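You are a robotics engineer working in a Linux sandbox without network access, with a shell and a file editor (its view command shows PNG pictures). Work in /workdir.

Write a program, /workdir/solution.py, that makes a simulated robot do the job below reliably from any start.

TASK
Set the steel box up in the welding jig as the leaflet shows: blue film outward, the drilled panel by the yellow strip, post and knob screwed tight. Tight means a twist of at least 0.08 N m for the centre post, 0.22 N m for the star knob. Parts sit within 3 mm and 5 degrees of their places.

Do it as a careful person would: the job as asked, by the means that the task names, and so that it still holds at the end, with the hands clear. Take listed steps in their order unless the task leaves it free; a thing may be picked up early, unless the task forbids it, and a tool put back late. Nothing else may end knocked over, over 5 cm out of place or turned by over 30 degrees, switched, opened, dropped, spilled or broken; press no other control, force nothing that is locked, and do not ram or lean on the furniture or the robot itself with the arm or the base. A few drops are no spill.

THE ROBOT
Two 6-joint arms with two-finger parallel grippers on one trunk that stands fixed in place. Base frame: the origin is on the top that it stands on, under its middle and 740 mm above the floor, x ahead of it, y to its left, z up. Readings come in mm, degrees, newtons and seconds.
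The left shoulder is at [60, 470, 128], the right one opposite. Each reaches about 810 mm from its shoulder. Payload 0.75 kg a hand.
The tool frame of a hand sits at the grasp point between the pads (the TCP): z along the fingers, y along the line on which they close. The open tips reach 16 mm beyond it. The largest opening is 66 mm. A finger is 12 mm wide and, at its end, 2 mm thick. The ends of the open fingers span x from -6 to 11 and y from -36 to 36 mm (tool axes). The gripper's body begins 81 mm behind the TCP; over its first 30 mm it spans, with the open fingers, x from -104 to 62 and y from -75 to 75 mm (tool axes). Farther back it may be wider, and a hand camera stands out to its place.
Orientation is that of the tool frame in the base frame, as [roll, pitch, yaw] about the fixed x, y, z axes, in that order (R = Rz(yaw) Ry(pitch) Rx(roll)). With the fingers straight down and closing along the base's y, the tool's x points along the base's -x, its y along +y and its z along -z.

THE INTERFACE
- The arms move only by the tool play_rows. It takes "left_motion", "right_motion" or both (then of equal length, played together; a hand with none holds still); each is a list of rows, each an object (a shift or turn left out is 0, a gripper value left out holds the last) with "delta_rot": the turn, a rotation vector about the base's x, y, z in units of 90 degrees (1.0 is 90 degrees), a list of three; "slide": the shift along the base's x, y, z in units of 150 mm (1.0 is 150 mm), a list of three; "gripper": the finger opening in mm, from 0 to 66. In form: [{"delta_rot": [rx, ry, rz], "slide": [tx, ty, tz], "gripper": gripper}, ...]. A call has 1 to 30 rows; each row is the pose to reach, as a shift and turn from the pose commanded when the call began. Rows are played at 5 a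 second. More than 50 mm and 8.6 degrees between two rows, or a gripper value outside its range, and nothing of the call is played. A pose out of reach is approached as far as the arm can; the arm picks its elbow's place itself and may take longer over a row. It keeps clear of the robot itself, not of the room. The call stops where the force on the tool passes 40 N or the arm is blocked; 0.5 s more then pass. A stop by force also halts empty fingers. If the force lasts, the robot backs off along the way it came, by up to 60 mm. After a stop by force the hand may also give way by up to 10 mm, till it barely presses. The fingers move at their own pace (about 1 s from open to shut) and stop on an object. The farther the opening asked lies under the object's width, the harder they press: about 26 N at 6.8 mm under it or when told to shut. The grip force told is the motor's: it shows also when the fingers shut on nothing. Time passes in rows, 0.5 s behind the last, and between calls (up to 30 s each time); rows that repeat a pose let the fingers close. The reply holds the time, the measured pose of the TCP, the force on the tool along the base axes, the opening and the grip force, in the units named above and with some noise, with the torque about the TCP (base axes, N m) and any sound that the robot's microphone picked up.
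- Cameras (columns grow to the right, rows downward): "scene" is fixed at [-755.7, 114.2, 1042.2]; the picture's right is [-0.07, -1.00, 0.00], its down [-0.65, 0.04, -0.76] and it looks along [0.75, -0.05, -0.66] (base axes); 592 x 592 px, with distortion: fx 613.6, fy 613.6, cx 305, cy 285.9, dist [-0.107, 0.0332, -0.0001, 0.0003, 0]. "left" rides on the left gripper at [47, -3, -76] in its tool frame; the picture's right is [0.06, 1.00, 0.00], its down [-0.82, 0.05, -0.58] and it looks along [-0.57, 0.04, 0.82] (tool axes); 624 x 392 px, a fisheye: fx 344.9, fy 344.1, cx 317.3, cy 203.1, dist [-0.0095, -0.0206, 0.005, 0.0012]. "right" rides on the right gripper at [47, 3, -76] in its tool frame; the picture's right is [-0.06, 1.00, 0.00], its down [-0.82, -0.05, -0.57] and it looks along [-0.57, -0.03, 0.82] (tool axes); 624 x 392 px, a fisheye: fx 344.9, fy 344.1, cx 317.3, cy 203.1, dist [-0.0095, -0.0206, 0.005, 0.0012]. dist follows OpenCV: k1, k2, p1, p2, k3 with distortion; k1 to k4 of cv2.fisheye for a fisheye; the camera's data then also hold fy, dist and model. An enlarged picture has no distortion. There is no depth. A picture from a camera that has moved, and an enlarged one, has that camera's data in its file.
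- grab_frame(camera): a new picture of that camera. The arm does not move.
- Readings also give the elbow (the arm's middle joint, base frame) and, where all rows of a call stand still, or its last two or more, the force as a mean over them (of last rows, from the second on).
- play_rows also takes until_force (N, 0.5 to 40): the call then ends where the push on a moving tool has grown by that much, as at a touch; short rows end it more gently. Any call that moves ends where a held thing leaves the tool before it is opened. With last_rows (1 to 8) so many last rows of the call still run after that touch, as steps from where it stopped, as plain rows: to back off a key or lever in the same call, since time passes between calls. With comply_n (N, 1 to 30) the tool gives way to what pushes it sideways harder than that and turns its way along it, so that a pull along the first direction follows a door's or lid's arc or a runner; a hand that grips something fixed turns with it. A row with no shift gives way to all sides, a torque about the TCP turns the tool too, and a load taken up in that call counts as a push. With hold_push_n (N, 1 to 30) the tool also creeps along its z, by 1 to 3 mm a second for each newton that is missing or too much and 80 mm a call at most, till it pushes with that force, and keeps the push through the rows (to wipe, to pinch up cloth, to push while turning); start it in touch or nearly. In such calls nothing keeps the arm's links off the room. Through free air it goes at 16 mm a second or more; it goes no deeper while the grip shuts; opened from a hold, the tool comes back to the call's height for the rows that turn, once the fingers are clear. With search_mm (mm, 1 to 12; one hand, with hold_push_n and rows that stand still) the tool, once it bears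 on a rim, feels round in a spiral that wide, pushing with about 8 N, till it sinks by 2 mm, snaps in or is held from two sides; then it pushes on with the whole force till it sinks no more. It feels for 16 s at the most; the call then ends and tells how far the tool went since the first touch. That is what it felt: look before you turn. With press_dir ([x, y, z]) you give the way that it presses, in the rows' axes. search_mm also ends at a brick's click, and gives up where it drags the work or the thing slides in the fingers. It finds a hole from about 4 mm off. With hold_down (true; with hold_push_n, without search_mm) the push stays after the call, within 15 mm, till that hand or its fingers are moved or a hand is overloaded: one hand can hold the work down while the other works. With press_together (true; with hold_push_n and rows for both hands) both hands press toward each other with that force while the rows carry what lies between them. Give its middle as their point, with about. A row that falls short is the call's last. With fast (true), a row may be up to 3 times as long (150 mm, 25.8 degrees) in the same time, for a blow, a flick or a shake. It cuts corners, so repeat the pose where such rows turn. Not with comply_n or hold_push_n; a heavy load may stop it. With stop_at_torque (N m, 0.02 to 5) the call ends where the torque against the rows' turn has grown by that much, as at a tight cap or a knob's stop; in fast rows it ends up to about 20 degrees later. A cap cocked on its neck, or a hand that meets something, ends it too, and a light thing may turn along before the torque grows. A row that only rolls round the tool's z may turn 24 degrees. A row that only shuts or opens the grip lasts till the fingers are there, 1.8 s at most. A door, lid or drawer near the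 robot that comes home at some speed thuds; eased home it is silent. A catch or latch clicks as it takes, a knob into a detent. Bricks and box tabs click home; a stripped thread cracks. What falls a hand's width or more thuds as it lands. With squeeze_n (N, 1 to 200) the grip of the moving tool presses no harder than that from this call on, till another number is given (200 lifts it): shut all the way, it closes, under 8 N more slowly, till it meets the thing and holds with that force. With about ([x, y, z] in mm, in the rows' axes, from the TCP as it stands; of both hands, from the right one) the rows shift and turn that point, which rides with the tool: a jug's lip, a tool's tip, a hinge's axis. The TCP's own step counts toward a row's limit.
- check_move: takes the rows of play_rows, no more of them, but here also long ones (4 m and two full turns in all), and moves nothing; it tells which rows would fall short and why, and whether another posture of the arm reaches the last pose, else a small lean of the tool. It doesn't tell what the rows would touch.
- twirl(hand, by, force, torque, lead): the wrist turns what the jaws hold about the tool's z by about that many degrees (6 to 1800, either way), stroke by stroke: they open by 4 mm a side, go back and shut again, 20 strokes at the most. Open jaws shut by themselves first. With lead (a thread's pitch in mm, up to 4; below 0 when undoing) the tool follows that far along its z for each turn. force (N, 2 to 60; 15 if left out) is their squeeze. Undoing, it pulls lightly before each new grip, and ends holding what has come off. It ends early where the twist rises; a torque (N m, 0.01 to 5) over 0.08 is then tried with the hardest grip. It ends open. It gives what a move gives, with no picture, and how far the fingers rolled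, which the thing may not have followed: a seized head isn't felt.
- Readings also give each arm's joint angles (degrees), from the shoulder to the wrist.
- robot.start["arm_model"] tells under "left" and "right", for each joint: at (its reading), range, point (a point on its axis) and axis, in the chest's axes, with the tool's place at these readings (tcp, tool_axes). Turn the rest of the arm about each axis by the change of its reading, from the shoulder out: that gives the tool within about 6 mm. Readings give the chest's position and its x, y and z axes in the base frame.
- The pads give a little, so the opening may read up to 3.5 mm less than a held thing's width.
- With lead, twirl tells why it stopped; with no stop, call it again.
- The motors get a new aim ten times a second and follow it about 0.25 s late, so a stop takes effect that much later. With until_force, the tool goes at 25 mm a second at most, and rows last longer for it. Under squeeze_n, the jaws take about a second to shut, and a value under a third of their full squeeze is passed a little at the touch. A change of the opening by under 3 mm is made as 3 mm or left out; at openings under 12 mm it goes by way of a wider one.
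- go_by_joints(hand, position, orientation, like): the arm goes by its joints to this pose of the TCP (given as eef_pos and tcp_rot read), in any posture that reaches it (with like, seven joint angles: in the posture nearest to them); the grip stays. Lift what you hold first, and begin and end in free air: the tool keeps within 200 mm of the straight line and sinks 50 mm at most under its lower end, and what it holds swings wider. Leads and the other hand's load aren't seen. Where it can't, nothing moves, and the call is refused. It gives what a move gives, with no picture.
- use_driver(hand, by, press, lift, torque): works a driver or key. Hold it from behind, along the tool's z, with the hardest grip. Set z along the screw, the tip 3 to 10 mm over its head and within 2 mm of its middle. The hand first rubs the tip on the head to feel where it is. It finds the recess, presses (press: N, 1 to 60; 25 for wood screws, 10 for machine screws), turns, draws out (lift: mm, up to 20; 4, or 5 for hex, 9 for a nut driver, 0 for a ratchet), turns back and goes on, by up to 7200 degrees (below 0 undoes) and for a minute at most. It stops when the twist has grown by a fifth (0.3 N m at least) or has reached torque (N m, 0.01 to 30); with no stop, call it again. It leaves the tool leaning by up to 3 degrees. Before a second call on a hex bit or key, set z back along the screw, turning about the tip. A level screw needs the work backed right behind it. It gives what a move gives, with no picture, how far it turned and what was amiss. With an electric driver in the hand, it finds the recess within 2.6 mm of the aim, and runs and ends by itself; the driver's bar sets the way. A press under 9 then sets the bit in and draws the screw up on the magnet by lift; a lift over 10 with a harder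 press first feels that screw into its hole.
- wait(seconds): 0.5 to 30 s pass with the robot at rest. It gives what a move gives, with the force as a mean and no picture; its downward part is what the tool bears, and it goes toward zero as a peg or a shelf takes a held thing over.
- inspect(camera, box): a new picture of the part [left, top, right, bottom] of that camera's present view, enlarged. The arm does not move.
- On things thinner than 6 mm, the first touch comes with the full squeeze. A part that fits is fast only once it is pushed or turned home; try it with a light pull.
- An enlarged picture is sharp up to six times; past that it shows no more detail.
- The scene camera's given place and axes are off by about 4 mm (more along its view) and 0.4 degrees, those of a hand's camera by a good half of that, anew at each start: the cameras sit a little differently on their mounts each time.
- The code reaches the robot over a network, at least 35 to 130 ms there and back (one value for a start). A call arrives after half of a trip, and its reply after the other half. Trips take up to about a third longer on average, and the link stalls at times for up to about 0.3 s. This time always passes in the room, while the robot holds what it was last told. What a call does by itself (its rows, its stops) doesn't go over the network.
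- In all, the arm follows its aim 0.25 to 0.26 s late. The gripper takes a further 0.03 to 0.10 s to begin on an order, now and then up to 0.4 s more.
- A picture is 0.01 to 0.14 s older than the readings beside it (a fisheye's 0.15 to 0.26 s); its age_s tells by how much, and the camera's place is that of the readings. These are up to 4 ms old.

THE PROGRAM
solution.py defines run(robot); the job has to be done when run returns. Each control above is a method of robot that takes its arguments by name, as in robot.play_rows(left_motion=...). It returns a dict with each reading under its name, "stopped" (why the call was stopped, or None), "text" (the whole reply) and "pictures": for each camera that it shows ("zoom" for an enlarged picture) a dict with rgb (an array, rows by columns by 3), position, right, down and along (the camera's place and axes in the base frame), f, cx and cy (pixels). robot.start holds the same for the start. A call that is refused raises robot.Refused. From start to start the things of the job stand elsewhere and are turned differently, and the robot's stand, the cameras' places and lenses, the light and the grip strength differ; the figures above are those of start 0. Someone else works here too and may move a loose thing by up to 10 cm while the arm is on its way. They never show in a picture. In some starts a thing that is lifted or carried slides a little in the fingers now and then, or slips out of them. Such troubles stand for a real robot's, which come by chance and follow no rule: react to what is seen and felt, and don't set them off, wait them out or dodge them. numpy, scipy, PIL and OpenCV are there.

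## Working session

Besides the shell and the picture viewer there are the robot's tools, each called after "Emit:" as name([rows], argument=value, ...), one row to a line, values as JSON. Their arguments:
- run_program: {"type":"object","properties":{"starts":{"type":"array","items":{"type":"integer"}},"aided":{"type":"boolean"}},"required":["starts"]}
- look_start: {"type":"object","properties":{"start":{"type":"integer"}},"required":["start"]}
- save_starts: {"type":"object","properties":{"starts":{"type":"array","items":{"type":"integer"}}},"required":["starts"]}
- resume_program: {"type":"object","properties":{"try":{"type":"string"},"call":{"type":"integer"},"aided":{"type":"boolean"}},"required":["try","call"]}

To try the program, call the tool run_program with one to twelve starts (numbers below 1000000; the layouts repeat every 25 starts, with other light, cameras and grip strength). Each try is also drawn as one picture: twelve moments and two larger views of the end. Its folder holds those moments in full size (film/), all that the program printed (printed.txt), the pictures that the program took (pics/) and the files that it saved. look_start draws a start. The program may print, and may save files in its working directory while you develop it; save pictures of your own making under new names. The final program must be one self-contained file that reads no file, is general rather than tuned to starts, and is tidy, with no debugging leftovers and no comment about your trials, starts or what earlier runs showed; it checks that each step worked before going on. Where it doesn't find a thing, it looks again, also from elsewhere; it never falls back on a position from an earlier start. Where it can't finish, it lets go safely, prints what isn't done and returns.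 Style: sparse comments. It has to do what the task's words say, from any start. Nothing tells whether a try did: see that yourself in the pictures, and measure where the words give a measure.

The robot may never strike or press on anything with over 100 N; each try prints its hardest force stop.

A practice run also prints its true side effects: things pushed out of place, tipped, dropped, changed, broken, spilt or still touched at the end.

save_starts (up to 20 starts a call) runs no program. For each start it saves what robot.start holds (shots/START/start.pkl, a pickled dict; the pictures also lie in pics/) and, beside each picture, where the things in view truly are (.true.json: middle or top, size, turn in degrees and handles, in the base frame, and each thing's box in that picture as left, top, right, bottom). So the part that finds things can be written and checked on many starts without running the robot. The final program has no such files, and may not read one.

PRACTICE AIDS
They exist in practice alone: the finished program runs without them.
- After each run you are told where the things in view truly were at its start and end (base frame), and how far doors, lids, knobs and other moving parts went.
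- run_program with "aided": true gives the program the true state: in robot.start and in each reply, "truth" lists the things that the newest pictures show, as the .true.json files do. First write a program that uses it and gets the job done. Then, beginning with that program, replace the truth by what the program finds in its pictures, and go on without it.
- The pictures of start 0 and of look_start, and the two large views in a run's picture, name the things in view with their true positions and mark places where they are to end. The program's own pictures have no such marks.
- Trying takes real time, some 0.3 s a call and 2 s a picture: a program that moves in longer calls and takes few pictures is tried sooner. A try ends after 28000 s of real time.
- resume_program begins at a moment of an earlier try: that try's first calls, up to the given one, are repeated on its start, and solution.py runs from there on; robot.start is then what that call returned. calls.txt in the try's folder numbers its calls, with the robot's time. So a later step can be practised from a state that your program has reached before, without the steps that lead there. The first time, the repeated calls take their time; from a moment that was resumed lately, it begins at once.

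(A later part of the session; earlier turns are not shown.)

```bash
cd /workdir && cat src/d_parts.py src/d_things.py src/j_plan.py
```

```text
FEET, PLATE = 4.0, 12.0
TIPS, PAD = 16.0, 2.2
PINS = vec(97.0, 72.0)
RACK_SLOTS = (-69, -23, 23, 69)


def rectangle(x, y, centre=(0, 0)):
    return np.array([(-x, -y), (x, -y), (x, y), (-x, y)]) + centre


def make_jig():
    s = Shape(3.0)
    s.box((-128.85, -103.7, 0), (128.85, 103.7, PLATE), foot=False)
    s.loop(rectangle(110.35, 7.25, (0, -96.15)), PLATE + 0.2)
    s.step = 1.8
    for a, b in ((1, 1), (1, -1), (-1, 1), (-1, -1)):
        s.rod(a * 119, b * 94, 4.85, PLATE, PLATE + 3.7)
        for x, y in ((a * 16, b * PINS[1]), (a * PINS[0], b * 16)):
            s.rod(x, y, 4, PLATE, PLATE + 12.5, (True, False))
            s.circle((x, y, PLATE + 15.85), 2.55)
        foot = rectangle(6.8, 6.8, (a * 82.5, b * 57.45))
        s.prism(foot, PLATE, PLATE + 12, ends=(True, False))
        s.boxes.append((vec(*foot[0], PLATE), vec(*foot[2], PLATE + 14)))
        s.loop(rectangle(5.1, 5.1, (a * 83.5, b * 58.45)), PLATE + 17.95)
    s.circle((0, 0, PLATE + 11), 3)
    return s


def make_hand(opening):
    s = Shape()
    y = opening / 2
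    s.boxes += [(vec(-8, -y - 8, -5), vec(12, y + 8, 16)), (vec(-22, -y - 27, -73), vec(26, y + 27, -5)),
                (vec(-30, -78, -105), vec(30, 78, -73)), (vec(-104, -25, -135), vec(63, 25, -75)),
                (vec(-40, -40, -240), vec(40, 40, -105))]
    return s


def make_fingertips(opening):
    s = Shape()
    for k in (1, -1):
        y = k * opening / 2
        for s.step, a, b in ((0.7, (6.7, y, 16), (-2.4, y, 16)), (0.15, (7.2, y + k * 0.25, 16), (7.2, y + k, 16)),
                             (1.5, (-3.45, y + k * 0.15, 14.2), (-9.5, y + k * 1.8, -5.6))):
            s.line(a, b, -Z)
    return s


def make_block():
    s = Shape(2.0)
    s.prism([(-20.5, 0), (20.5, 0), (20.5, 10), (-2.5, 10), (-2.5, 28), (-8.35, 28), (-10.15, 24.5), (-10.15, 5),
             (-12.85, 5), (-12.85, 24.5), (-14.65, 28), (-20.5, 28)], -28, 28, (Y, Z, X))
    s.boxes += [(vec(-28, y0, 0), vec(28, y1, z)) for y0, y1, z in (
        (-20.5, 20.5, 5), (-10.1, 20.5, 10), (-20.5, -14.65, 28), (-8.35, -2.5, 28), (-15, -12.9, 24), (-10.1, -8, 24))]
    for x in (-16, 16):
        s.circle((x, 9.55, 10), 4.5)
        s.circle((x, 9.55, 0), 4.5, -Z)
    return s


def make_post():
    s = Shape(2.0, True)
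    s.rod(0, 0, 8, 0.5, 70.7, (True, False))
    s.rod(0, 0, 3.92, 72.5, 115.5, (False, False))
    s.step = 0.8
    s.circle((0, 0, 72.5), 6.4)
    s.circle((0, 0, 115.5), 3.92, Z, 1)
    s.circle((0, 0, 116.8), 2.93)
    return s


def make_disc(outer, mouth, height):
    s = Shape(1.2, True)
    s.rod(0, 0, outer, 0.65, height - 0.65, (False, False))
    for level, face in ((0, -Z), (height, Z)):
        s.circle(Z * level - 0.3 * face, outer - 0.3, face, 1)
        s.circle(Z * level, mouth, face)
    return s


def make_knob():
    s = Shape(1.2)
    radii = 18.1 + 1.9 * np.cos(np.radians(np.arange(0, 360, 4)) * 6)
    s.prism(radial(radii - 0.3), 11.5, 23.7)
    s.walls.append((radial(radii), 12.3, 23))
    s.rod(0, 0, 9.55, 0, 11.2, (True, False))
    s.circle((0, 0, 0), 5.8, -Z)
    s.drums += [(0, 0, 15.8, 11.5, 23.7)] + [(x, y, 4.3, 11.5, 23.7) for x, y in radial(np.full(6, 15.3))]
    return s


def make_cover():
    s = Shape(2.5)
    s.box((-77.2, -55.5, 8), (77.2, 55.5, 9.9))
    for side in (-1, 1):
        s.line((-77, side * 55.5, 0), (77, side * 55.5, 0), Y * side)
        s.boxes.append((vec(-77, side * 54.5 - 1, 0), vec(77, side * 54.5 + 1, 8)))
    s.step = 1.0
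    s.rod(0, 0, 11.85, 9.9, 29.9)
    s.circle((0, 0, 30.2), 6.1)
    return s


def make_panel(half, drilled=False):
    """The blue film faces +y."""
    s = Shape(2.5)
    s.box((-half, -1, 0), (half, 1, 70))
    s.loop(rectangle(27.5, half - 7.7, (35, 0)), 1, (Z, X, Y))
    for x in (-45, 45) * drilled:
        for side in (-1, 1):
            s.circle((x, side, 35), 10, Y * side)
    return s


def make_rack():
    s = Shape(3.0)
    s.box((-90, -40, 0), (90, 40, 10))
    for x in RACK_SLOTS:
        for rib in (x - 6.5, x + 6.5):
            s.box((rib - 4.3, -40, 10), (rib + 4.3, 40, 28), foot=False)
    return s


def make_board():
    s = Shape(3.0)
    s.box((-100, -32, 0), (100, 32, 12))
    return s


def make_leaflet():
    """A sheet that leans back on its stand; the print faces -y."""
    s = Shape(8.0)
    face = pose((0, -22, 132), rot(X * 60))
    s.loop(rectangle(210, 150) + (0, face[:3, 1] @ face[:3, 3]), face[:3, 2] @ face[:3, 3], face[:3, :3].T)
    s.slabs += [(face @ pose(-2 * Z), vec(210, 151, 2)), (pose((0, 70, 130)), vec(210, 26, 130))]
    s.boxes.append((vec(-210, -92, 0), vec(210, 96, 4)))
    return s


ANY_WAY = range(0, 360, 15)
UPRIGHT, ON_SIDE, ON_END, OVERTURNED = np.eye(3), rot(X * 90), rot(Y * 90), rot(X * 180)


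class Thing:
    """Rests are the ways a thing can lie, each with the turn after which it looks the same again."""

    def __init__(self, name, shape, colour=None, rests=((UPRIGHT, 180),), T=None):
        self.name, self.shape, self.colour, self.rests, self.T = name, shape, colour, rests, T
        self.base, self.last = None, None
        self.skin = shape.skin(6.0)
        self.middle = (self.skin.min(0) + self.skin.max(0)) / 2
        self.radius = float(np.linalg.norm(self.skin - self.middle, axis=1).max())

    @property
    def centre(self):
        return apply(self.T, self.middle)

    @property
    def propped(self):
        return min(abs(angle(self.T[:3, 2], Z) - angle(R[:, 2], Z)) for R, _ in self.rests) > 3

    def lowest(self, T):
        return float(apply(T, self.skin)[:, 2].min())

    def lying(self, R, place, level=0.0):
        """The pose with these axes in which the thing touches a level, with its middle over a place."""
        return pose((*(place[:2] - (R @ self.middle)[:2]), level - (self.skin @ R[2]).min()), R)


class Grip:
    """The tool's pose in a part's frame, the width held, and how much less sure than others this hold is."""

    def __init__(self, G, width, cost):
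        self.G, self.width, self.cost = G, width, cost


def grips_round(middle, across, width, depth, cost=0.0, flips=(1, -1)):
    """Holds from all directions square to a closing line, with the tips so far past its middle."""
    first = Z if abs(across[2]) < 0.5 else X
    for flip in flips:
        for turn in np.arange(0, 360, 7.5):
            z = rot(across * turn) @ first
            R = np.stack([np.cross(flip * across, z), flip * across, z], 1)
            yield Grip(pose(vec(*middle) - R @ (PAD, 0, TIPS - depth), R), width, cost)


class Part(Thing):
    def __init__(self, name, shape, colour, mass, grips, rests, spins=(0,)):
        super().__init__(name, shape, colour, rests)
        self.mass, self.grips = mass, list(grips)
        self.spins = [pose(R=rz(a)) for a in spins]


def new_post():
    grips = [*grips_round((0, 0, 56), Y, 16, 9, 0, (1,)), *grips_round((0, 0, 50), Y, 16, 3.5, 1, (1,))]
    return Part("centre post", make_post(), "grey", 0.13, grips, [(UPRIGHT, 1), (ON_END, 360)], ANY_WAY)


def new_disc(name, colour, mass, outer, mouth, height):
    grips = [g for rise in range(4) for g in grips_round((0, 0, height / 2 + 1 + rise), Y, 2 * outer, 4, 0.3 * rise, (1,))]
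    return Part(name, make_disc(outer, mouth, height), colour, mass, grips, [(UPRIGHT, 1)], ANY_WAY)


def new_block():
    grips = [*grips_round((0, -11.5, 19.5), Y, 18, 6), *grips_round((0, -11.5, 22), Y, 18, 6, 0.5),
             *grips_round((0, -6, 12), X, 56, 7, 1.5), *grips_round((0, -11.5, 17), X, 56, 7, 1.5)]
    rests = [UPRIGHT, ON_SIDE, ON_END, ON_END.T, OVERTURNED, rot(X * -142)]
    return Part("slotted block", make_block(), "red", 0.09, grips, [(R, 360) for R in rests])


def new_panel(name, half, drilled=False):
    grips = [g for x in (0, -20, 20) for g in grips_round((x, 0, 63), Y, 2, 8, abs(x) / 20)]
    return Part(name, make_panel(half, drilled), "blue", half * 0.0022, grips, [(ON_SIDE, 180)])


def new_cover():
    grips = [g for a in ANY_WAY for rise in (0, 3) for g in grips_round((0, 0, 19.5 + rise), rz(a) @ Y, 24, 7, rise / 6, (1,))]
    return Part("cover", make_cover(), "grey", 0.36, grips, [(UPRIGHT, 180)], (0, 180))


def new_knob():
    grips = [*grips_round((0, 0, 17.5), X, 40, 6, flips=(1,)), *grips_round((0, 0, 17.5), Y, 33.5, 6, 1.0, (1,)),
             *grips_round((0, 0, 15), X, 40, 6, 1.0, (1,))]
    rests = [(UPRIGHT, 60), (OVERTURNED, 60), (rot(X * 55.5), 360), (ON_SIDE, 360)]
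    return Part("star knob", make_knob(), "black", 0.04, grips, rests, range(0, 360, 60))


def lean(T):
    return angle(T[:3, 2], -Z)


def backed(T, distance):
    return T @ pose(-Z * distance)


class Seat:
    """Where a part is to go: poses on a base, and the heights over them at which it has to enter something."""

    def __init__(self, base, poses, gates=(), hover=None, bulge=0.0, plumb=False):
        self.base, self.poses, self.gates, self.bulge, self.plumb = base, poses, gates, bulge, plumb
        self.hover = hover or max(gates, default=0) + 22

    def goal(self, k):
        return self.poses[k] if self.base is None else self.base.T @ self.poses[k]

    def over(self, k, rise, aside=(0, 0)):
        return shifted(self.goal(k) @ pose((*aside, 0)), Z * rise)


class Planner:
    """Weighs holds and places by the arm's reach and the room round the hand."""

    STEEPEST = 61.0
    STANDOFF = 50.0

    def __init__(self, arm, world):
        self.arm, self.world = arm, world
        self.barred = []

    def strain(self, poses, obstacles, opening, load):
        """How awkward it is to go through these poses; infinite where it cannot be done."""
        balls, reach, room = hand_points(opening), 30.0, 25.0
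        if any(far < 12 and turn < 5 for far, turn in (gap(poses[0], T) for T in self.barred)):
            return math.inf
        postures = []
        for T in poses:
            postures.append(self.arm.model.joints(T, load))
            reach = min(reach, slack(postures[-1]))
            if reach < 0.3:
                return math.inf
        for T in poses:
            room = min(room, obstacles.around(T, balls, limit=25))
            if room < 6.2:
                return math.inf
        if np.ptp(postures, axis=0).max() > 40 or obstacles.around_arm(postures[0], self.arm.shoulder) < 10:
            return math.inf
        return 5 / (1.5 + reach) + 3 / (room - 5) + (lean(poses[0]) / 40) ** 2

    def standoff(self, T):
        return shifted(backed(T, self.STANDOFF), Z * lean(T) / 4)

    def lift(self, part):
        """How far a part has to go straight up to be free of the others."""
        post = self.world.post
        aside = norm((part.centre - self.world.jig.centre)[:2])
        if part in self.world.panels and aside < 110:
            return 85.0
        return max(25.0, apply(post.T, Z * 125)[2] - part.T[2, 3]) if post.base and aside < 8 else 25.0

    def taking(self, part, T, width, obstacles):
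        """The cost of taking a part with the tool at T, and the opening to come with."""
        for spare, extra in ((16, 0.0), (9, 0.7)):
            opening = min(66.0, width + spare)
            way = [T, backed(T, 12), backed(T, 25), self.standoff(T)]
            cost = self.strain(way, obstacles, opening, 0.0)
            if cost < math.inf:
                lifts = slack(self.arm.model.joints(shifted(T, Z * 25), part.mass)) > 0
                return cost + extra if lifts else math.inf, opening
        return math.inf, 66.0

    def placing(self, part, G, width, seat, obstacles):
        """The cost of the best of a seat's poses for a part held in this way, and that pose's number."""
        options = [(math.inf, 0)]
        for k in range(len(seat.poses)):
            T = seat.goal(k) @ G
            if lean(T) < (4 if seat.plumb else self.STEEPEST) and (lean(T) / 40) ** 2 + 0.3 < min(options)[0]:
                way = [T, backed(T, 20), self.standoff(T), shifted(T, Z * 15), shifted(T, Z * seat.hover)]
                options.append((self.strain(way, obstacles, min(66.0, width + 8), part.mass), k))
        return min(options)

    def stopovers(self, part, most=180.0):
        """Seats on the bare table where a part can be taken anew, tilted by so much at most; the most upright first."""
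        w = self.world
        if part in w.panels:
            yield Seat(w.rack, [slot @ pose(R=rz(a)) for slot in w.free_slots() for a in (0, 180)], (18,), hover=95)
            return
        spots = w.bare_spots(part)
        for R in sorted((R for R, _ in part.rests), key=lambda R: -R[2, 2]):
            tilt = angle(R[:, 2], Z)
            # A tilted part is laid crosswise to the arm, which can then lean over it from either end.
            poses = [part.lying(rz(a) @ R, spot) for spot in spots for a in ANY_WAY
                     if abs(unit(spot - self.arm.shoulder)[:2] @ (rz(a) @ R)[:2, 2]) < 0.55]
            if poses and tilt < min(most, 100):
                yield Seat(None, poses)

    def choose(self, part, seat):
        """The best way to take a part for a seat: cost, grip, the tool's pose on the part, opening; or None."""
        around, without = self.world.surroundings(part), self.world.obstacles(part)
        options, chosen = [], (math.inf,)
        for grip in part.grips:
            least = min(lean(seat.goal(k) @ grip.G) for k in range(len(seat.poses)))
            starts = [S @ grip.G for S in part.spins if lean(part.T @ S @ grip.G) < self.STEEPEST]
            if starts and least < self.STEEPEST:
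                options.append((grip.cost + (least / 40) ** 2 + min(lean(part.T @ G) / 40 for G in starts) ** 2, grip, starts))
        for bound, grip, starts in sorted(options, key=lambda o: o[0]):
            if bound + 1.0 > chosen[0]:
                break
            takes = [(*self.taking(part, part.T @ G, grip.width, around), G) for G in starts]
            cost, opening, G = min(takes, key=lambda t: t[0])
            if cost < math.inf:
                cost += grip.cost + self.placing(part, grip.G, grip.width, seat, without)[0]
                if cost < chosen[0]:
                    chosen = cost, grip, G, opening
        return chosen if chosen[0] < math.inf else None
```

```bash
cd /workdir && cat src/l_hands.py src/m_job.py
```

```text
class Handler(Scout):
    """Takes parts and sets them down."""

    PROBES = ((0, 0), (0, 0), (0, 0.9), (0, -0.9), (1.2, 0), (-1.2, 0))

    def __init__(self, robot):
        super().__init__(robot)
        self.planner = Planner(self.arm, self.world)
        self.width, self.clear, self.misses = 0.0, 0.0, 0

    @property
    def tip(self):
        """The foot of the held part in the tool's frame."""
        return inv(self.G)[:3, 3]

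    def approach(self, part, seats):
        """Stand off a part, ready to take it for the first of these seats that it can be brought to."""
        arm, planner = self.arm, self.planner
        turns = [0, 70]
        for _ in range(8):
            if part.T is None:
                self.seek(part)
            choice = next(filter(None, (planner.choose(part, seat) for seat in seats())), None)
            if choice is None and turns:
                self.look_closely(part, turns.pop(0))
                continue
            if choice is None:
                self.world.lose(part)
                raise Trouble("the %s cannot be taken where it lies" % part.name)
            cost, grip, G, opening = choice
            T = part.T @ G
            say('plan', part, 'cost %.1f width %d opening %d lean %d' % (cost, grip.width, opening, lean(T)), arm.joints(T))  #dev
            if not self.go(planner.standoff(T), opening, [T]):
                planner.barred.append(T)
                continue
            if not self.review(arm.look(), part):
                continue
            far, turn = gap(part.T @ G, T)
            if far < 8 and turn < 5:
                cost, fitting = planner.taking(part, part.T @ G, grip.width, self.world.surroundings(part))
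                if cost < math.inf:
                    return grip, G, fitting
        raise Trouble("the %s is not where it was seen" % part.name)

    def take(self, part, seats):
        arm = self.arm
        grip, G, opening = self.approach(part, seats)
        T = part.T @ G
        lift = self.planner.lift(part)
        arm.fix_aim()
        arm.line(backed(T, 24), grip=opening)
        arm.settle(backed(T, 22), Z * TIPS, (0.8, 0.8, 1.5, 1, 1, 1))
        free = all(arm.creep(backed(T, back), Z * TIPS, (0.5, 0.5, 0.5, 0.8, 0.8, 1)) for back in (10, 0))
        if free:
            arm.settle(T, Z * TIPS, (0.8, 0.8, 0.8, 1.2, 1.2, 1.2), 3)
        if norm(arm.miss(T, Z * TIPS)[:3]) > 3.2:
            raise Trouble("the fingers met something on their way to the %s" % part.name)
        say('at grip', arm.miss(T, Z * TIPS))  #dev
        self.width = arm.grip(0)
        say('gripped', self.width, arm.miss(T, Z * TIPS))  #dev
        if not grip.width - 4.5 < self.width < grip.width + 2.5:
            arm.grip(opening)
            raise Trouble("the %s was missed" % part.name)
        self.held, self.width, part.base = part, grip.width, None
        slid = inv(part.T @ G) @ arm.T
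        self.G = G @ pose(slid[:3, 3] * (1, 0, 1), rot(rotvec(slid[:3, :3]) * Y))
        arm.load = part.mass
        T = arm.T
        self.clear = T[2, 3] + lift
        if not arm.line(shifted(T, Z * lift), 7):
            raise Trouble("the %s does not come free" % part.name)
        say('lifted', arm.miss(shifted(T, Z * lift), Z * TIPS), arm.opening)  #dev

    def destination(self, seats):
        """The first of these seats that the held part can be brought to, and the number of its pose."""
        obstacles = self.world.obstacles(self.held)
        for seat in seats:
            cost, k = self.planner.placing(self.held, self.G, self.width, seat, obstacles)
            if cost < math.inf:
                return seat, k
        raise Trouble("the %s cannot be set down as it is held" % self.held.name)

    def sight(self, seat):
        """Measure where the seat is and how the part sits in the fingers."""
        views, afar = [self.arm.look()], self.held in self.world.panels and seat.base is self.world.jig
        if seat.base:
            self.anchor(views[0], seat.base)
        if not (afar and self.fit_in_hand(views + self.from_afar()) or self.fit_in_hand(views)) and seat.base:
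            raise Trouble("the %s does not show in the fingers" % self.held.name)

    def lower(self, at, end):
        """Go down in short strokes to a height, or till the part bears on something; the height that was reached."""
        arm, tip = self.arm, self.tip
        height = -arm.miss(at(0), tip)[2]
        for _ in range(8):
            step = (height - end) / max(1, math.ceil((height - end) / 10))
            free = arm.creep(at(height - step), tip, (0.45, 0.45, 0.8, 0.5, 0.5, 25 / self.held.radius))
            height = -arm.miss(at(0), tip)[2]
            if not free or height < end + 2:
                break
        return height

    def enter(self, seat, k, gate):
        """Thread the held part through a gate, feeling about for it if it catches."""
        arm, part = self.arm, self.held
        within = (0.4, 0.4, 1.2, 0.8, 0.8, min(0.8, 25 / part.radius))
        for aside in self.PROBES:
            def at(rise):
                return seat.over(k, rise, aside) @ self.G

            if gap(arm.T, at(gate + 3))[0] > 8:
                arm.line(at(gate + 5), 9)
            arm.settle(at(gate + 3), self.tip, within)
            self.sight(seat)
            arm.settle(at(gate + 3), self.tip, within)
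            say('at gate', gate, aside, arm.miss(at(gate + 3), self.tip))  #dev
            height = self.lower(at, max(gate - 6, -1))
            if height < max(gate - 3, 1.5):
                return at, height
            arm.line(shifted(arm.T, Z * 6))
        raise Trouble("the %s does not go in" % part.name)

    def insert(self, seat, k):
        """Bring the held part into a seat."""
        arm, part = self.arm, self.held

        def at(rise, aside=0.0):
            return seat.over(k, rise, (0, aside)) @ self.G

        if not self.go(at(seat.hover, seat.bulge), beyond=[at(0)]):
            self.planner.barred.append(at(0))
            raise Trouble("there is no way to the place of the %s" % part.name)
        self.clear = arm.T[2, 3]
        arm.fix_aim()
        self.sight(seat)
        if seat.bulge:
            arm.settle(at(74, seat.bulge), self.tip, (0.8, 0.8, 2, 1, 1, 1))
            arm.line(at(seat.gates[0] + 5, seat.bulge), 7)
        way, height = at, seat.hover
        for gate in seat.gates:
            way, height = self.enter(seat, k, gate)
        if height > 30 or not seat.gates:
            arm.line(way(9), 9)
            height = 9.0
        if height > 0.5:
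            height = self.lower(way, -1 if seat.base else -3)
        if seat.base:
            if part not in (self.world.ring, self.world.washer):
                self.sight(seat)
            far, turn = gap(arm.T @ inv(self.G), seat.goal(k))
            say('landed', round(height, 1), deviation(arm.T @ inv(self.G), seat.goal(k)))  #dev
            if far > 3.5 or turn > 3.5:
                raise Trouble("the %s does not go home" % part.name)

    def release(self):
        arm, part = self.arm, self.held
        part.T = arm.T @ inv(self.G)
        arm.grip(min(66, self.width + 10))
        self.held, arm.load = None, 0.0
        T = part.T @ self.G
        arm.line(backed(T, 20), 7)
        arm.line(self.planner.standoff(T))

    def recover(self):
        """After a mishap, get the hand clear and find out what became of the part in it."""
        arm, part = self.arm, self.held
        if part and arm.grip(0) < self.width / 2.5:
            part.T = arm.T @ inv(self.G)
            self.world.lose(part)
            self.held, arm.load = None, 0.0
            arm.grip(min(66, self.width + 10))
        say('recover', arm.opening, bool(self.held))  #dev
        with contextlib.suppress(Trouble):
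            if not self.held and arm.T[2, 3] < 170:
                arm.line(backed(arm.T, 20), 7)
            arm.line(raised(arm.T, self.clear if self.held else min(arm.T[2, 3] + 30, 200), arm.shoulder), 7)
        arm.fix_aim()
        if self.held:
            self.fit_in_hand([arm.look()])

    def withdraw(self):
        """Put down whatever is still held, and take the hand up and clear."""
        arm = self.arm
        with contextlib.suppress(Trouble):
            if self.held:
                self.insert(*self.destination(self.planner.stopovers(self.held)))
                self.release()
        with contextlib.suppress(Trouble):
            if self.held:
                arm.line(shifted(arm.T, -Z * self.held.lowest(arm.T @ inv(self.G))), 5, until_force=8)
        arm.grip(66 if arm.T[2, 3] > 160 else max(arm.opening, self.width + 10))
        with contextlib.suppress(Trouble):
            arm.line(raised(arm.T, 260, arm.shoulder))


def spun(height, step=15):
    return [pose(Z * height, rz(a)) for a in range(0, 360, step)]


def block_pose(side):
    """Side 0 faces away from the yellow strip, side 2 lies along it."""
    R = rz(90 * side)
    return pose(R @ vec(0, PINS[1 - side % 2] - 9.55, PLATE), R)


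def panel_pose(side):
    return block_pose(side) @ pose((0, -11.5, 5))


Thread = collections.namedtuple("Thread", "level turns torque hold width")


class Job(Handler):
    """The steps of the leaflet."""

    def locate(self, part, place):
        """Look at a part that should sit at a place in the jig; its pose in the jig, or None if it does not show."""
        w = self.world
        for turn in (None, 60, -60):
            for view in [self.arm.look()] if turn is None else self.view_from_above(apply(w.jig.T, place[:3, 3]), turn):
                part.T, part.base = w.jig.T @ place, None
                self.anchor(view, w.jig)
                views = [view] + (self.from_afar() if part.radius > 60 else [])
                T, others = w.jig.T @ place, self.screens(part)
                if part is w.knob:
                    T = max(search(view, part.shape, T, 0.5, range(0, 60, 5), others), key=lambda f: f[0], default=(0, T))[1]

                def fitted(rise, sigma):
                    start = shifted(T, Z * rise)
                    return refine(views, part.shape, start, sigma, (6, 4, 3, 2), others, pose(apply(start, part.middle)))

                fit = fitted(0, (0.4, 0.4, 0.3, 0.2, 0.2, 5 if part is w.knob else 0.4))
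                loose = best(fitted(rise, (1.5, 1.5, 3, 1.5, 1.5, 3)) for rise in (0, 4, -3))
                say('check', part.name, fit.share, fit.count, deviation(fit.T, T), 'loose', loose.share, loose.count, deviation(loose.T, T))  #dev
                fit = loose if loose.score > fit.score + 0.15 * loose.count else fit
                if fit.share > 0.6 and fit.count > 25:
                    part.T = fit.T
                    return inv(w.jig.T) @ fit.T
        w.lose(part)
        return None

    def seated(self, part, seat):
        """The pose of a seat in which a part is seen to have come to rest, or None."""
        jig = self.world.jig
        if part.T is None and part.last is None:
            return None
        near = inv(jig.T) @ (part.last if part.T is None else part.T)
        place = min(seat.poses, key=lambda P: sum(gap(P, near)))
        if norm((place - near)[:2, 3]) > 12:
            return None
        T = self.locate(part, place)
        if T is None or norm(apply(T, part.middle) - apply(place, part.middle)) > 2.8 or angle(T[:3, 2], Z) > 4:
            say('TROUBLE not in place', part.name, loud=True)  #dev
            return None
        part.T, part.base = jig.T @ levelled(T, place[2, 3]), jig
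        return place

    def convey(self, part, seat):
        """Bring a part to its seat or, if it cannot get there as it lies, to a place where it can be taken anew."""
        def targets(most=180.0):
            yield from [seat] * (self.misses < 2)
            yield from self.planner.stopovers(part, most)

        if not self.held:
            self.misses = 0
            self.take(part, lambda: targets(angle(part.T[:3, 2], Z) + 10))
        target, k = self.destination(targets())
        self.insert(target, k)
        self.release()
        part.base = None if target is seat else target.base

    def mount(self, parts, seat):
        """Get like parts into the poses of a seat."""
        waiting = list(parts)
        self.planner.barred = []
        TAG[0] = parts[0].name  #dev
        for _ in range(7 + 3 * len(parts)):
            part = waiting[0]
            try:
                self.convey(part, seat)
            except Trouble as mishap:
                say('TROUBLE', mishap, loud=True)  #dev
                self.misses += 1
                self.recover()
                if self.held:
                    continue
                waiting.append(waiting.pop(0))
            place = self.seated(part, seat)
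            if place is not None:
                say('MOUNTED', part.name)  #dev
                waiting.remove(part)
                if not waiting:
                    return
                seat.poses = [P for P in seat.poses if P is not place]
        raise Trouble("the %s cannot be brought to its place" % waiting[0].name)

    def wrench(self, most):
        """Turn on in small steps till the wrist bears the most torque, or for as far as the fingers may slip."""
        arm, twists = self.arm, [0.0, 0.0]
        while len(twists) < 9 and np.mean(twists[-2:]) < most:
            arm.roll(arm.rolled + 6)
            twists.append(arm.mean_twist(2))
            say('wrench', arm.q[5], twists[-1], arm.opening, truth(self, self.TT))  #dev
        return float(np.mean(twists[-2:]))

    def screw(self, part, thread):
        """Turn a part down its thread; the twist that the wrist bore at the end."""
        arm, jig = self.arm, self.world.jig
        axis = vec(*-arm.model.x[24:26], 0)
        TAG[0] = 'screw'; self.TT = part  #dev

        def over(rise, roll):
            T = pose(apply(jig.T, Z * (thread.level + thread.hold + rise)), downward(0))
            return T @ pose(R=rz(roll - arm.joints(T)[5])) @ pose(-axis)

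        # The fingers meet the knob between its lobes.
        roll = -168 + (heading(over(0, -168)[:3, 1]) - heading(part.T[:3, 1])) % 60
        if not self.go(over(50, roll), thread.width + 24, [over(0, roll)]):
            raise Trouble("there is no way to the %s" % part.name)
        arm.settle(over(25, roll), axis, (0.8, 0.8, 1.5, 1, 1, 2))
        left, twist = 360 * thread.turns, 0.0
        for _ in range(2 * round(thread.turns) + 3):
            arm.settle(over(0, roll), axis, (0.45, 0.45, 1, 0.6, 0.6, 3))
            if arm.grip(0) < thread.width / 2:
                raise Trouble("the %s is not on its thread" % part.name)
            free = left < 5 or arm.roll(min(125, roll + left), stop_at_torque=0.06 + thread.torque / 2)
            say('rolled', free, arm.q[5], arm.twist, arm.opening, arm.miss(over(0, arm.q[5]), axis), truth(self, part))  #dev
            if not free or roll + left <= 125:
                twist = self.wrench(thread.torque + 0.14)
            left -= arm.q[5] - roll
            arm.grip(thread.width + 14)
            say('opened', left, twist, truth(self, part))  #dev
            if twist > thread.torque + 0.14 or left < 0 and twist > 1.5 * thread.torque:
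                break
            roll = -168 + (arm.q[5] + 168) % 60
            arm.roll(roll)
        arm.line(over(50, arm.q[5]), 9)
        arm.fix_aim()
        return twist

    def fasten(self, part, seat, thread):
        """Set a part on its thread and screw it tight."""
        jig, twist = self.world.jig, 0.0
        self.mount([part], seat)
        for _ in range(3):
            try:
                twist = self.screw(part, thread)
            except Trouble as mishap:
                say('TROUBLE', mishap, loud=True)  #dev
                self.recover()
            T = self.locate(part, pose(Z * thread.level))
            if T is None:
                self.mount([part], seat)
                continue
            part.T, part.base = jig.T @ levelled(T, thread.level), jig
            if T[2, 3] < thread.level + 2.5 and twist > thread.torque + 0.02:
                say('TIGHT', part.name, twist, loud=True)  #dev
                return
        raise Trouble("the %s cannot be screwed tight" % part.name)

    def assemble(self):
        w = self.world
        jig = w.jig
        TAG[0] = 'calib'  #dev
        self.get_bearings()
        self.take_stock(self.views)
        say('lost', [p.name for p in w.parts if p.T is None])  #dev
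        self.fasten(w.post, Seat(jig, spun(PLATE + 4), (7,)), Thread(PLATE, turns=3, torque=0.08, hold=60, width=16))
        self.mount([w.ring], Seat(jig, spun(PLATE), (117, 72)))
        blocks = sorted(w.blocks, key=lambda b: 999 if b.T is None else heading(b.centre - self.arm.shoulder))
        self.mount(blocks, Seat(jig, [block_pose(side) for side in range(4)], (16,)))
        self.mount([w.drilled], Seat(jig, [panel_pose(2)], (23,)))
        self.mount([w.plain], Seat(jig, [panel_pose(0)], (23,)))
        self.mount(w.short, Seat(jig, [panel_pose(1), panel_pose(3)], (23,), hover=92, bulge=3.5))
        self.mount([w.cover], Seat(jig, spun(PLATE + 67, 180), (42, 8)))
        self.mount([w.washer], Seat(jig, spun(PLATE + 97), (20,)))
        self.fasten(w.knob, Seat(jig, spun(PLATE + 114), (4,), plumb=True),
                    Thread(PLATE + 107, turns=6.25, torque=0.22, hold=29, width=40))


def run(robot):
    job = Job(robot)
    try:
        job.assemble()
        say('DONE', loud=True)  #dev
    except Trouble as trouble:
        print("Not finished:", trouble)
    except Exception: traceback.print_exc(file=sys.stdout)  #dev
    job.withdraw()
    dump()  #dev
```

```bash
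cd /workdir && cat src/f_calib.py src/g_arm.py src/i_world.py
```

```text
class Calibration:
    """How the true hand departs from the pose that the motors read, learned from sights of the jig."""

    SAG = vec(0, 0, 0.03, 0, 0, 0)
    # Each joint's tilt (6 x 3), its sag (6), the tool's shift (3), the camera's tilt (3), the jig's x, y and yaw.
    SPREAD = vec(.3, .4, .3, .2, .4, .2, .2, .5, .2, .3, .3, 3.5, .3, 3.5, .3, .3, .3, 3.5,
                 .01, .03, .05, .35, .35, .01, 1.3, 1, 1.5, .25, .25, .25, 30, 30, 6)
    FLOOR = np.diag(vec(.15, .15, .2, .06, .06, .05) ** 2)

    def __init__(self, shoulder):
        self.shoulder = shoulder
        self.x = np.zeros(len(self.SPREAD))
        self.mount = np.zeros(3)
        self.origin = np.eye(4)
        self.sights = []

    def torques(self, q, load):
        points, axes, T = chain(q, self.shoulder)
        masses = ((1, 0.8, points[1] + 0.65 * (points[2] - points[1])),
                  (2, 0.75, points[2] + 0.63 * (points[3] - points[2])),
                  (5, 0.7, apply(T, (-13, 0, -118))), (5, load, apply(T, (0, 0, 20))))
        total = np.zeros(6)
        for last, kg, p in masses:
            d = p - points[:last + 1]
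            total[:last + 1] += 0.00981 * kg * (d[:, 0] * axes[:last + 1, 1] - d[:, 1] * axes[:last + 1, 0])
        return total

    def frames(self, q, torques):
        R, p, joints = np.eye(3), self.shoulder, []
        for j, a in enumerate(q + (self.SAG + self.x[18:24]) * torques):
            R = R @ rot(self.x[3 * j:3 * j + 3])
            joints.append((p, R))
            R = R @ rot(AXES[j] * a)
            p = p + R[:, 2] * LINKS[j]
        return joints, pose(p + R @ self.x[24:27], R)

    def tool(self, q, load):
        return self.frames(q, self.torques(q, load))[1]

    def joints(self, T, load):
        """The readings at which the true tool has this pose."""
        read = T
        for _ in range(3):
            q = backward(read, self.shoulder, clamp=True)
            read = forward(q, self.shoulder) @ inv(self.tool(q, load)) @ T
        return backward(read, self.shoulder)

    def camera(self, given):
        """The camera's pose in the tool's frame."""
        return turned(shifted(given, self.mount), rot(self.x[27:30]), Z * TIPS)

    def jig(self):
        return turned(shifted(self.origin, vec(*self.x[30:32], 0)), rz(self.x[32]))

    def learn(self, q, load, view, fit):
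        weight = np.linalg.inv(2 * np.linalg.inv(fit.info + 1e-4 * np.eye(6)) + self.FLOOR)
        self.sights.append((q, self.torques(q, load), view.given, inv(view.T) @ fit.T, weight))
        for _ in range(3):
            info, pull = np.diag(self.SPREAD ** -2), -self.x * self.SPREAD ** -2
            for sight in self.sights:
                miss, J = self.linearise(*sight[:4])
                weight = sight[4]
                if len(self.sights) > 8:
                    weight = weight / (1 + miss @ weight @ miss / 40)
                info += J.T @ weight @ J
                pull -= J.T @ weight @ miss
            self.x += np.linalg.solve(info, pull)

    def linearise(self, q, torques, given, seen):
        joints, tool = self.frames(q, torques)
        T, jig = tool @ self.camera(given) @ seen, self.jig()

        def spin(p, axes):
            return np.hstack([np.radians(np.cross(axes, T[:3, 3] - p)), axes])

        def slide(axes):
            return np.hstack([axes, 0 * axes])

        rows = [spin(p, R.T) for p, R in joints]
        rows += [spin(p, (R @ axis)[None]) * t for (p, R), axis, t in zip(joints, AXES, torques)]
        rows += [slide(tool[:3, :3].T), spin(apply(tool, Z * TIPS), tool[:3, :3].T),
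                 -slide(np.eye(3)[:2]), -spin(jig[:3, 3], Z[None])]
        return deviation(T, jig), np.kron(np.eye(2), jig[:3, :3].T) @ np.vstack(rows).T


class Trouble(Exception):
    """A step did not work."""


class Arm:
    """One arm, steered in joint space with its droop and friction taken into account."""

    DROOP = vec(0, 0.16, 0.16, 0.75, 0.5, 0)
    BAND = vec(0.27, 0.19, 0.45, 0.08, 0.08, 0)
    SCATTER = vec(0.14, 0.16, 0.2, 0.1, 0.1, 0.1)
    LEEWAY = vec(0.15, 1, 1, 1.5, 1.5, 0.6)

    def __init__(self, robot, side):
        self.robot, self.side = robot, side
        self.shoulder = vec(*robot.start["arm_model"][side]["point"][0][:2], 0) + vec(*robot.start["chest position"])
        self.model = Calibration(self.shoulder)
        self.load, self.lens = 0.0, None
        self.note(robot.start)
        self.guess_aim()

    def note(self, reply):
        self.reply = reply
        said = {k[len(self.side) + 1:]: v for k, v in reply.items() if k.startswith(self.side + "_")}
        self.read = pose(said["eef_pos"], Rotation.from_euler("xyz", said["tcp_rot"], degrees=True).as_matrix())
        self.angles, self.opening = said["joint angles"], said["opening"]
        self.force = said["force"] + Z * 9.81 * self.load
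        self.twist = -float(self.read[:3, 2] @ said["moment"])
        self.q = backward(self.read, self.shoulder, clamp=True)

    def guess_aim(self):
        """Estimate the commanded pose, after a call that moved it by itself."""
        self.bias, self.way, self.goal = np.zeros(6), np.zeros(6), self.q
        self.aim, self.sure = self.command(self.q, 0), False

    def fix_aim(self):
        """In free air, give the robot a commanded pose that is known exactly."""
        if not self.sure:
            self.guess_aim()
            try:
                self.note(self.robot.go_by_joints(
                    hand=self.side, position=self.aim[:3, 3].tolist(), like=self.angles,
                    orientation=Rotation.from_matrix(self.aim[:3, :3]).as_euler("xyz", degrees=True).tolist()))
                self.sure = not self.reply["stopped"]
            except self.robot.Refused:
                pass

    @property
    def T(self):
        return self.model.tool(self.q, self.load)

    def joints(self, T):
        q = self.model.joints(T, self.load)
        if slack(q) < -1.5:
            raise Trouble("a pose is out of reach")
        return q

    def command(self, q, way):
        band = self.BAND + vec(0, 0.075, 0, 0, 0, 0) * abs(self.model.torques(q, self.load))
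        return forward(q - self.DROOP * self.model.torques(q, 1.4 * self.load) - self.bias + way * band, self.shoulder)

    def rows(self, aims):
        rows, last = [], 0 * Z
        for T in aims:
            turn = rotvec(T[:3, :3] @ self.aim[:3, :3].T)
            last = min(turn, turn - 360 * unit(turn), key=lambda r: norm(r - last))
            rows.append({"slide": ((T[:3, 3] - self.aim[:3, 3]) / 150).tolist(), "delta_rot": (last / 90).tolist()})
        return rows

    def send(self, aims, grip=None, **options):
        """Play commanded poses; False if the robot stopped them."""
        steps, last = [], self.aim
        for T in aims:
            far, turn = gap(T, last)
            n = max(1, math.ceil(far / 49), math.ceil(turn / 8.5))
            steps += [blend(last, T, (i + 1) / n) for i in range(n)]
            last = T
        for i in range(0, len(steps), 30):
            rows = self.rows(steps[i:i + 30])
            if grip is not None:
                for row in rows:
                    row["gripper"] = float(np.clip(grip, 0, 66))
            try:
                self.note(self.robot.play_rows(**{self.side + "_motion": rows}, **options))
            except self.robot.Refused as refusal:
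                say('REFUSED', refusal, loud=True)  #dev
                return False
            self.aim = steps[i + len(rows) - 1]
            if self.reply["stopped"] or "out of reach" in self.reply["text"]:
                self.guess_aim()
                return False
        return True

    def allows(self, corners):
        """Whether the robot would go through these postures without meeting itself."""
        n = 28 // len(corners)
        path = [q for a, b in zip([self.q] + corners, corners) for q in np.linspace(a, b, n + 1)[1:]]
        rows = self.rows([self.command(q, 0) for q in path])
        try:
            text = self.robot.check_move(**{self.side + "_motion": rows})["text"]
            if "fall short" in text: say('CHECK', text[:300], *corners)  #dev
            return "fall short" not in text
        except self.robot.Refused:
            return True

    def follow(self, path, grip=None, learn=0.0, exact=False, rest=1, **options):
        """Go through these readings, one a row; a share of what is missed corrects the later commands."""
        aims, last, start = [], self.goal, self.goal
        for q in path:
            self.way = np.where(np.abs(q - last) > 0.02, np.sign(q - last), self.way)
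            aims.append(self.command(q, self.way))
            last = q
        # The robot passes over very small changes of the command; a slight roll makes it take them up.
        aims += [aims[-1] @ pose(R=rz(1.2))] * exact + aims[-1:] * rest
        self.goal = last
        if not self.send(aims, grip, **options):
            return False
        moved = (np.abs(last - start) > 0.02) | (np.arange(6) > 2)
        self.bias = np.clip(self.bias + learn * moved * (self.q - last), -self.LEEWAY, self.LEEWAY)
        return gap(self.read, forward(last, self.shoulder))[0] < 30

    def miss(self, T, point):
        now = self.T
        return np.concatenate([apply(T, point) - apply(now, point), rotvec(T[:3, :3] @ now[:3, :3].T)])

    def nudge(self, T, point, within, rows=1, free=True):
        """A small step toward a pose that stirs as few joints as will do, since each that moves adds scatter."""
        joints, now = self.model.frames(self.q, np.zeros(6))
        axes = np.array([R @ axis for (_, R), axis in zip(joints, AXES)])
        J = np.hstack([np.radians(np.cross(axes, apply(now, point) - [p for p, _ in joints])), axes]).T
        J, miss = J / vec(*within)[:, None], self.miss(T, point) / within
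        options = []
        for k in range(56, 64):
            stirred = k >> np.arange(6) & 1
            used = J * stirred
            step = np.linalg.solve(used.T @ used + 0.2 * np.eye(6), used.T @ miss)
            options.append((norm(miss - J @ step) ** 2 + norm(used * self.SCATTER) ** 2, k, step, stirred))
        step, stirred = min(options)[2:]
        self.way = np.sign(step)
        self.goal = np.where(stirred, self.q, np.clip(self.goal, self.q - 0.1, self.q + 0.1))
        path = [self.goal + step * (i + 1) / rows for i in range(rows)]
        return self.follow(path, learn=0.5 * free, exact=rows == 1)

    def creep(self, T, point, within):
        """A short stroke toward a pose; False if something holds the point back."""
        start = apply(self.T, point)
        if not self.nudge(T, point, within, rows=2, free=False):
            raise Trouble("the arm was stopped")
        meant = apply(self.model.tool(self.goal, self.load), point)
        way = unit(meant - start)
        say('creep', (meant - apply(self.T, point)) @ way, -self.force @ way, self.miss(T, point))  #dev
        return (meant - apply(self.T, point)) @ way < 2.8 or -self.force @ way < 6.5

    def settle(self, T, point=0 * Z, within=(0.4, 0.4, 1.2, 0.8, 0.8, 0.6), tries=7):
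        """Bring a point of the tool to its place within so many mm and degrees."""
        for k in range(tries):
            miss = np.abs(self.miss(T, point) / within)
            if max(norm(miss[:2]), miss.max()) < 1 + 0.1 * k:
                break
            far, turn = gap(self.T, T)
            if not (self.line(T) if far > 7 or turn > 1.5 else self.nudge(T, point, within)):
                raise Trouble("the arm was stopped")

    def line(self, T, step=12.0, **options):
        start = self.T
        far, turn = gap(start, T)
        n = max(1, math.ceil(far / step), math.ceil(turn / 6))
        self.goal = self.q
        return self.follow([self.joints(blend(start, T, (i + 1) / n)) for i in range(n)], **options)

    def sweep(self, corners, grip=None, pace=1.0):
        """Go from corner to corner in joint space, easing in and out."""
        path, last = [], self.q
        for q in corners:
            poses = [forward(last + (q - last) * s, self.shoulder) for s in np.linspace(0, 1, 7)]
            rows = 6 * max(max(far / 44, turn / 8) for far, turn in map(gap, poses, poses[1:])) / pace
            if rows > 0.05:
                speed = np.concatenate([[0.4], np.ones(max(0, math.ceil(rows - 0.8))), [0.4]])
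                path += [last + (q - last) * s for s in np.cumsum(speed) / speed.sum()]
            last = q
        self.goal, self.bias = self.q, self.bias * 0.7
        if not self.follow(path or [last], grip, rest=2):
            raise Trouble("the arm was stopped on its way")

    def grip(self, opening, squeeze=200):
        self.send([self.aim] * 3, opening, squeeze_n=squeeze)
        return self.opening

    @property
    def rolled(self):
        return backward(self.aim, self.shoulder, clamp=True)[5]

    def roll(self, to, **options):
        """Turn the last joint alone; False if the robot stopped it."""
        turn = to - self.rolled
        n = math.ceil(abs(turn) / 8.4)
        self.goal = vec(*self.goal[:5], to)
        return self.send([self.aim @ pose(R=rz(turn * min(1, (i + 1) / n))) for i in range(n + 1)], **options)

    def mean_twist(self, count=3):
        """The torque with which the hand turns what it holds clockwise."""
        twists = []
        for _ in range(count):
            self.note(self.robot.wait(seconds=0.5))
            twists.append(self.twist)
        return float(np.mean(twists))

    def look(self, centre=None, radius=0.0):
        """A picture from the hand, enlarged round a ball if one is given."""
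        if centre is None:
            view = View(self.robot.grab_frame(camera=self.side)["pictures"][self.side])
        else:
            wide = self.lens
            p = apply(inv(self.T @ self.model.camera(wide.given)), centre)
            half = float(np.clip(wide.f[0] * radius / norm(p), 52, 190))
            c = np.clip(wide.pixels(p), half, vec(wide.w, wide.h) - half - 1)
            box = [int(v) for v in (*(c - half), *(c + half))]
            view = View(self.robot.inspect(camera=self.side, box=box)["pictures"]["zoom"])
        view.given = inv(self.read) @ view.T
        if self.lens:
            view.given[:3, 3] = self.lens.given[:3, 3]
        view.q, view.tool = self.q, self.T
        view.T = view.tool @ self.model.camera(view.given)
        view.mask_fingers(view.tool, self.opening + 1.2 * (self.load > 0))
        if centre is None:
            self.lens = view
        return view


def loft(sections, step):
    """Points on the skin of a body given as rectangles (z, x0, x1, y0, y1), with its first end."""
    points = []
    for a, b in zip(sections, sections[1:]):
        for z, x0, x1, y0, y1 in np.linspace(a, b, 1 + math.ceil(abs(a[0] - b[0]) / step)):
            x, y = np.meshgrid(np.linspace(x0, x1, 1 + math.ceil((x1 - x0) / step)),
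                               np.linspace(y0, y1, 1 + math.ceil((y1 - y0) / step)))
            skin = np.ones(x.shape, bool)
            skin[1:-1, 1:-1] = not points
            points.append(np.stack([x[skin], y[skin], 0 * x[skin] + z], 1))
    return np.vstack(points)


def with_radius(P, r):
    return np.hstack([P, np.full((len(P), 1), r)])


FINGER = np.vstack([loft([(16, -3, 7.2, 0, 2), (-2, -9, 13, 1.5, 10)], 4.5),
                    loft([(-7, -11, 15, 2, 12.5), (-38, -22, 26, 4, 27), (-66, -20, 22, 5, 27)], 9)])
PALM = np.vstack([loft([(-73, -27, 27, -78, 78), (-105, -30, 30, -78, 78)], 10),
                  loft([(-115, -30, 30, -30, 30), (-170, -35, 35, -35, 35)], 18),
                  loft([(-81, -104, -55, -24, 24), (-135, -104, -55, -24, 24)], 12),
                  loft([(-105, -45, -35, -15, 15), (-135, -45, -35, -15, 15)], 10),
                  loft([(-71, 48, 55, -12, 9), (-83, 39, 63, -12, 9), (-98, 30, 52, -12, 9)], 7)])
NIMBLE = 5.0


def hand_points(opening):
    """Balls that make up the hand; the fingers may come nearer to things than the rest."""
    finger = FINGER + Y * opening / 2
    return np.vstack([with_radius(np.vstack([finger, finger * (1, -1, 1)]), -NIMBLE), with_radius(PALM, 0)])


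class World:
    """What is known to stand on the table."""

    def __init__(self, arm):
        self.arm = arm
        trunk, foot, (x, y) = Shape(), Shape(), arm.shoulder[:2]
        trunk.drums += [(0, 0, 50, 0, 110), (0, 0, 28, 0, 1100)]
        foot.drums += [(x, y, 105, 0, 25), (x, y, 62, 0, 150)]
        self.trunk, self.foot = Thing("trunk", trunk, T=np.eye(4)), Thing("foot", foot, T=np.eye(4))
        self.jig, self.leaflet = Thing("jig", make_jig()), Thing("leaflet", make_leaflet())
        self.rack, self.board = Thing("panel rack", make_rack()), Thing("peg board", make_board(), "tan")
        self.post, self.cover, self.knob = new_post(), new_cover(), new_knob()
        self.ring = new_disc("purge ring", "ochre", 0.1, 21, 10.45, 14)
        self.washer = new_disc("washer", "white", 0.02, 15, 5.85, 10)
        self.blocks = [new_block() for _ in range(4)]
        self.drilled, self.plain = new_panel("drilled panel", 75, True), new_panel("long panel", 75)
        self.short = [new_panel("short panel", 50) for _ in range(2)]
        self.panels = [self.drilled, self.plain] + self.short
        self.parts = [self.post, self.ring, *self.blocks, *self.panels, self.cover, self.washer, self.knob]
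        self.ground = [arm.shoulder[:2]]

    def known(self, *skip):
        things = [self.trunk, self.jig, self.leaflet, self.rack, self.board] + self.parts
        return [t for t in things if t.T is not None and t not in skip]

    def stack(self, base):
        """The jig or the rack, with the parts in it."""
        return [base] + [p for p in self.parts if p.base is base]

    def group(self, base):
        return Group([(t.shape, inv(base.T) @ t.T) for t in self.stack(base)])

    def move(self, base, T):
        D = T @ inv(base.T)
        for thing in self.stack(base):
            thing.T = D @ thing.T

    def lose(self, thing):
        thing.last, thing.T, thing.base = thing.T, None, None

    def free_slots(self):
        taken = [apply(inv(self.rack.T), p.centre)[0] for p in self.stack(self.rack)[1:]]
        return [pose((x, 0, 10), rz(90)) for x in RACK_SLOTS if all(abs(x - t) > 20 for t in taken)]

    def obstacles(self, *skip):
        return Obstacles(self.known(*skip), self.foot)

    def surroundings(self, part):
        """Everything, with the table at the height at which a part is seen to lie on it."""
        low = part.lowest(part.T)
        return Obstacles(self.known(), self.foot, low * (abs(low) < 2.5))

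    def screens(self, *skip):
        return [(t.shape, t.T) for t in self.known(*skip) + [self.foot]]

    def tops(self, thing):
        """What a thing may come to lie on, with the heights."""
        tops = [(self.board, 12.0), (self.jig, FEET + PLATE)] + [(self.cover, FEET + PLATE + 77)] * bool(self.cover.base)
        return [(base, top) for base, top in tops if base.T is not None and base is not thing]

    def levels(self, spot, thing):
        """The heights of what a thing near this spot may lie on."""
        levels = [0.0]
        for base, top in self.tops(thing):
            beyond = (np.abs(apply(inv(base.T), spot)) - base.skin.max(0))[:2].max()
            levels = levels * int(beyond > -25) + [top] * int(beyond < 15)
        return levels

    def bare_spots(self, part):
        """Handy places between things that were seen on the table, those with the most room first."""
        table, obstacles = cv2.convexHull(np.float32(self.ground)), self.obstacles(part)
        spots = []
        for distance in range(300, 481, 30):
            for bearing in range(-64, 41, 4):
                spot = self.arm.shoulder * (1, 1, 0) + rz(bearing) @ X * distance
                room = obstacles.distance(vec(*spot[:2], 15, part.radius)[None], table=False, limit=110)
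                if room > 15 and cv2.pointPolygonTest(table, (float(spot[0]), float(spot[1])), True) > 0:
                    spots.append((abs(distance - 390) / 5 + max(0, -45 - bearing) - room, spot))
        spots = [spot for _, spot in sorted(spots, key=lambda s: s[0])]
        return spots[:1] + [spot for spot in spots if norm(spot - spots[0]) > 80][:1]


class Obstacles:
    def __init__(self, things, foot, table=0.0):
        self.table = table
        frames, halves, rounds = [], [], []
        for thing in things + [foot]:
            for T, half, is_round in thing.shape.solids:
                frames.append(thing.T @ T)
                halves.append(half)
                rounds.append(is_round)
        frames = np.array(frames)
        self.R, self.centre, self.half, self.round = frames[:, :3, :3], frames[:, :3, 3], np.array(halves), np.array(rounds)
        self.extent = (np.abs(self.R) @ self.half[..., None])[..., 0]
        self.foreign = np.arange(len(frames)) < len(frames) - len(foot.shape.drums)

    def distance(self, balls, table=True, among=True, limit=40.0):
        """The least gap between the balls and anything else, up to a limit."""
        P, r = balls[:, :3], balls[:, 3]
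        least = min(limit, float((P[:, 2] - r).min()) - self.table) if table else limit
        reach = self.extent + limit + r.max()
        near = ((self.centre - reach < P.max(0)) & (self.centre + reach > P.min(0))).all(1) & among
        for k in np.flatnonzero(near):
            close = (np.abs(P - self.centre[k]) < reach[k]).all(1)
            if close.any():
                Q = np.abs((P[close] - self.centre[k]) @ self.R[k])
                if self.round[k]:
                    Q = np.stack([np.hypot(Q[:, 0], Q[:, 1]), 0 * Q[:, 0], Q[:, 2]], 1)
                Q -= self.half[k]
                d = np.linalg.norm(np.maximum(Q, 0), axis=1) + np.minimum(Q.max(1), 0)
                least = min(least, float((d - r[close]).min()))
        return least

    def around(self, T, balls, **options):
        return self.distance(np.hstack([apply(T, balls[:, :3]), balls[:, 3:]]), **options)

    def around_arm(self, q, shoulder):
        points = chain(q, shoulder)[0]
        links = [with_radius(np.linspace(points[1], points[2], 9)[2:], 42),
                 with_radius(np.linspace(points[2], points[3], 9), 48)]
        return self.distance(np.vstack(links), among=self.foreign)


def raised(T, height, shoulder):
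    """The pose at least so high, drawn in where the arm is too short for it."""
    T = shifted(T, Z * max(0.0, height - T[2, 3]))
    w = T[:3, 3] - HAND * T[:3, 2] - shoulder
    room = math.sqrt(max(585 ** 2 - w[2] ** 2, 0))
    return shifted(T, -unit(w * (1, 1, 0)) * max(0.0, norm(w[:2]) - room))


def route(arm, obstacles, start, end, balls, margin=14.0):
    """Corners in joint space of a free way between two postures, or None. It also keeps over any low stray thing."""
    def clearance(q):
        T = arm.model.tool(q, arm.load)
        return vec(obstacles.around(T, balls), obstacles.around_arm(q, arm.shoulder), apply(T, balls[:, :3])[:, 2].min() - 28)

    def passable(a, b):
        n = math.ceil(max(np.abs(b - a) * (0.55, 0.55, 0.45, 0.25, 0.25, 0.15)))
        first, last = clearance(a) - 1, clearance(b) - 1
        return all((clearance(a + (b - a) * s) >= np.minimum(margin, np.minimum(first + 4 * n * s, last + 4 * n * (1 - s)))).all()
                   for s in np.random.default_rng(0).permutation(np.linspace(0, 1, n + 2)[1:-1]))

    def over(q, height):
        return backward(raised(forward(q, arm.shoulder), height, arm.shoulder), arm.shoulder)

    def hub(q, height):
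        middle = backward(pose(arm.shoulder * (1, 1, 0) + (320, 0, height), downward(0)), arm.shoulder)
        return vec(q[0], *middle[1:5], q[5])

    ways = [[]]
    for height in (110, 140, 175, 215, 260, 330):
        a, b = over(start, height), over(end, height)
        ways += [[b], [a], [a, b]]
    for height in (215, 260, 330):
        a, b = over(start, height), over(end, height)
        ways += [[a, hub(start, height), b], [a, hub(end, height), b], [a, hub(start, height), hub(end, height), b],
                 [hub(start, height), hub(end, height)]]
    for way in ways:
        if all(slack(q) > min(1, slack(start), slack(end)) - 0.5 for q in way):
            corners = [start] + [q for q in way if min(norm(q - start), norm(q - end)) > 0.01] + [end]
            if all(clearance(q).min() >= margin for q in corners[1:-1]) and all(map(passable, corners, corners[1:])):
                return corners[1:]
    return None
```

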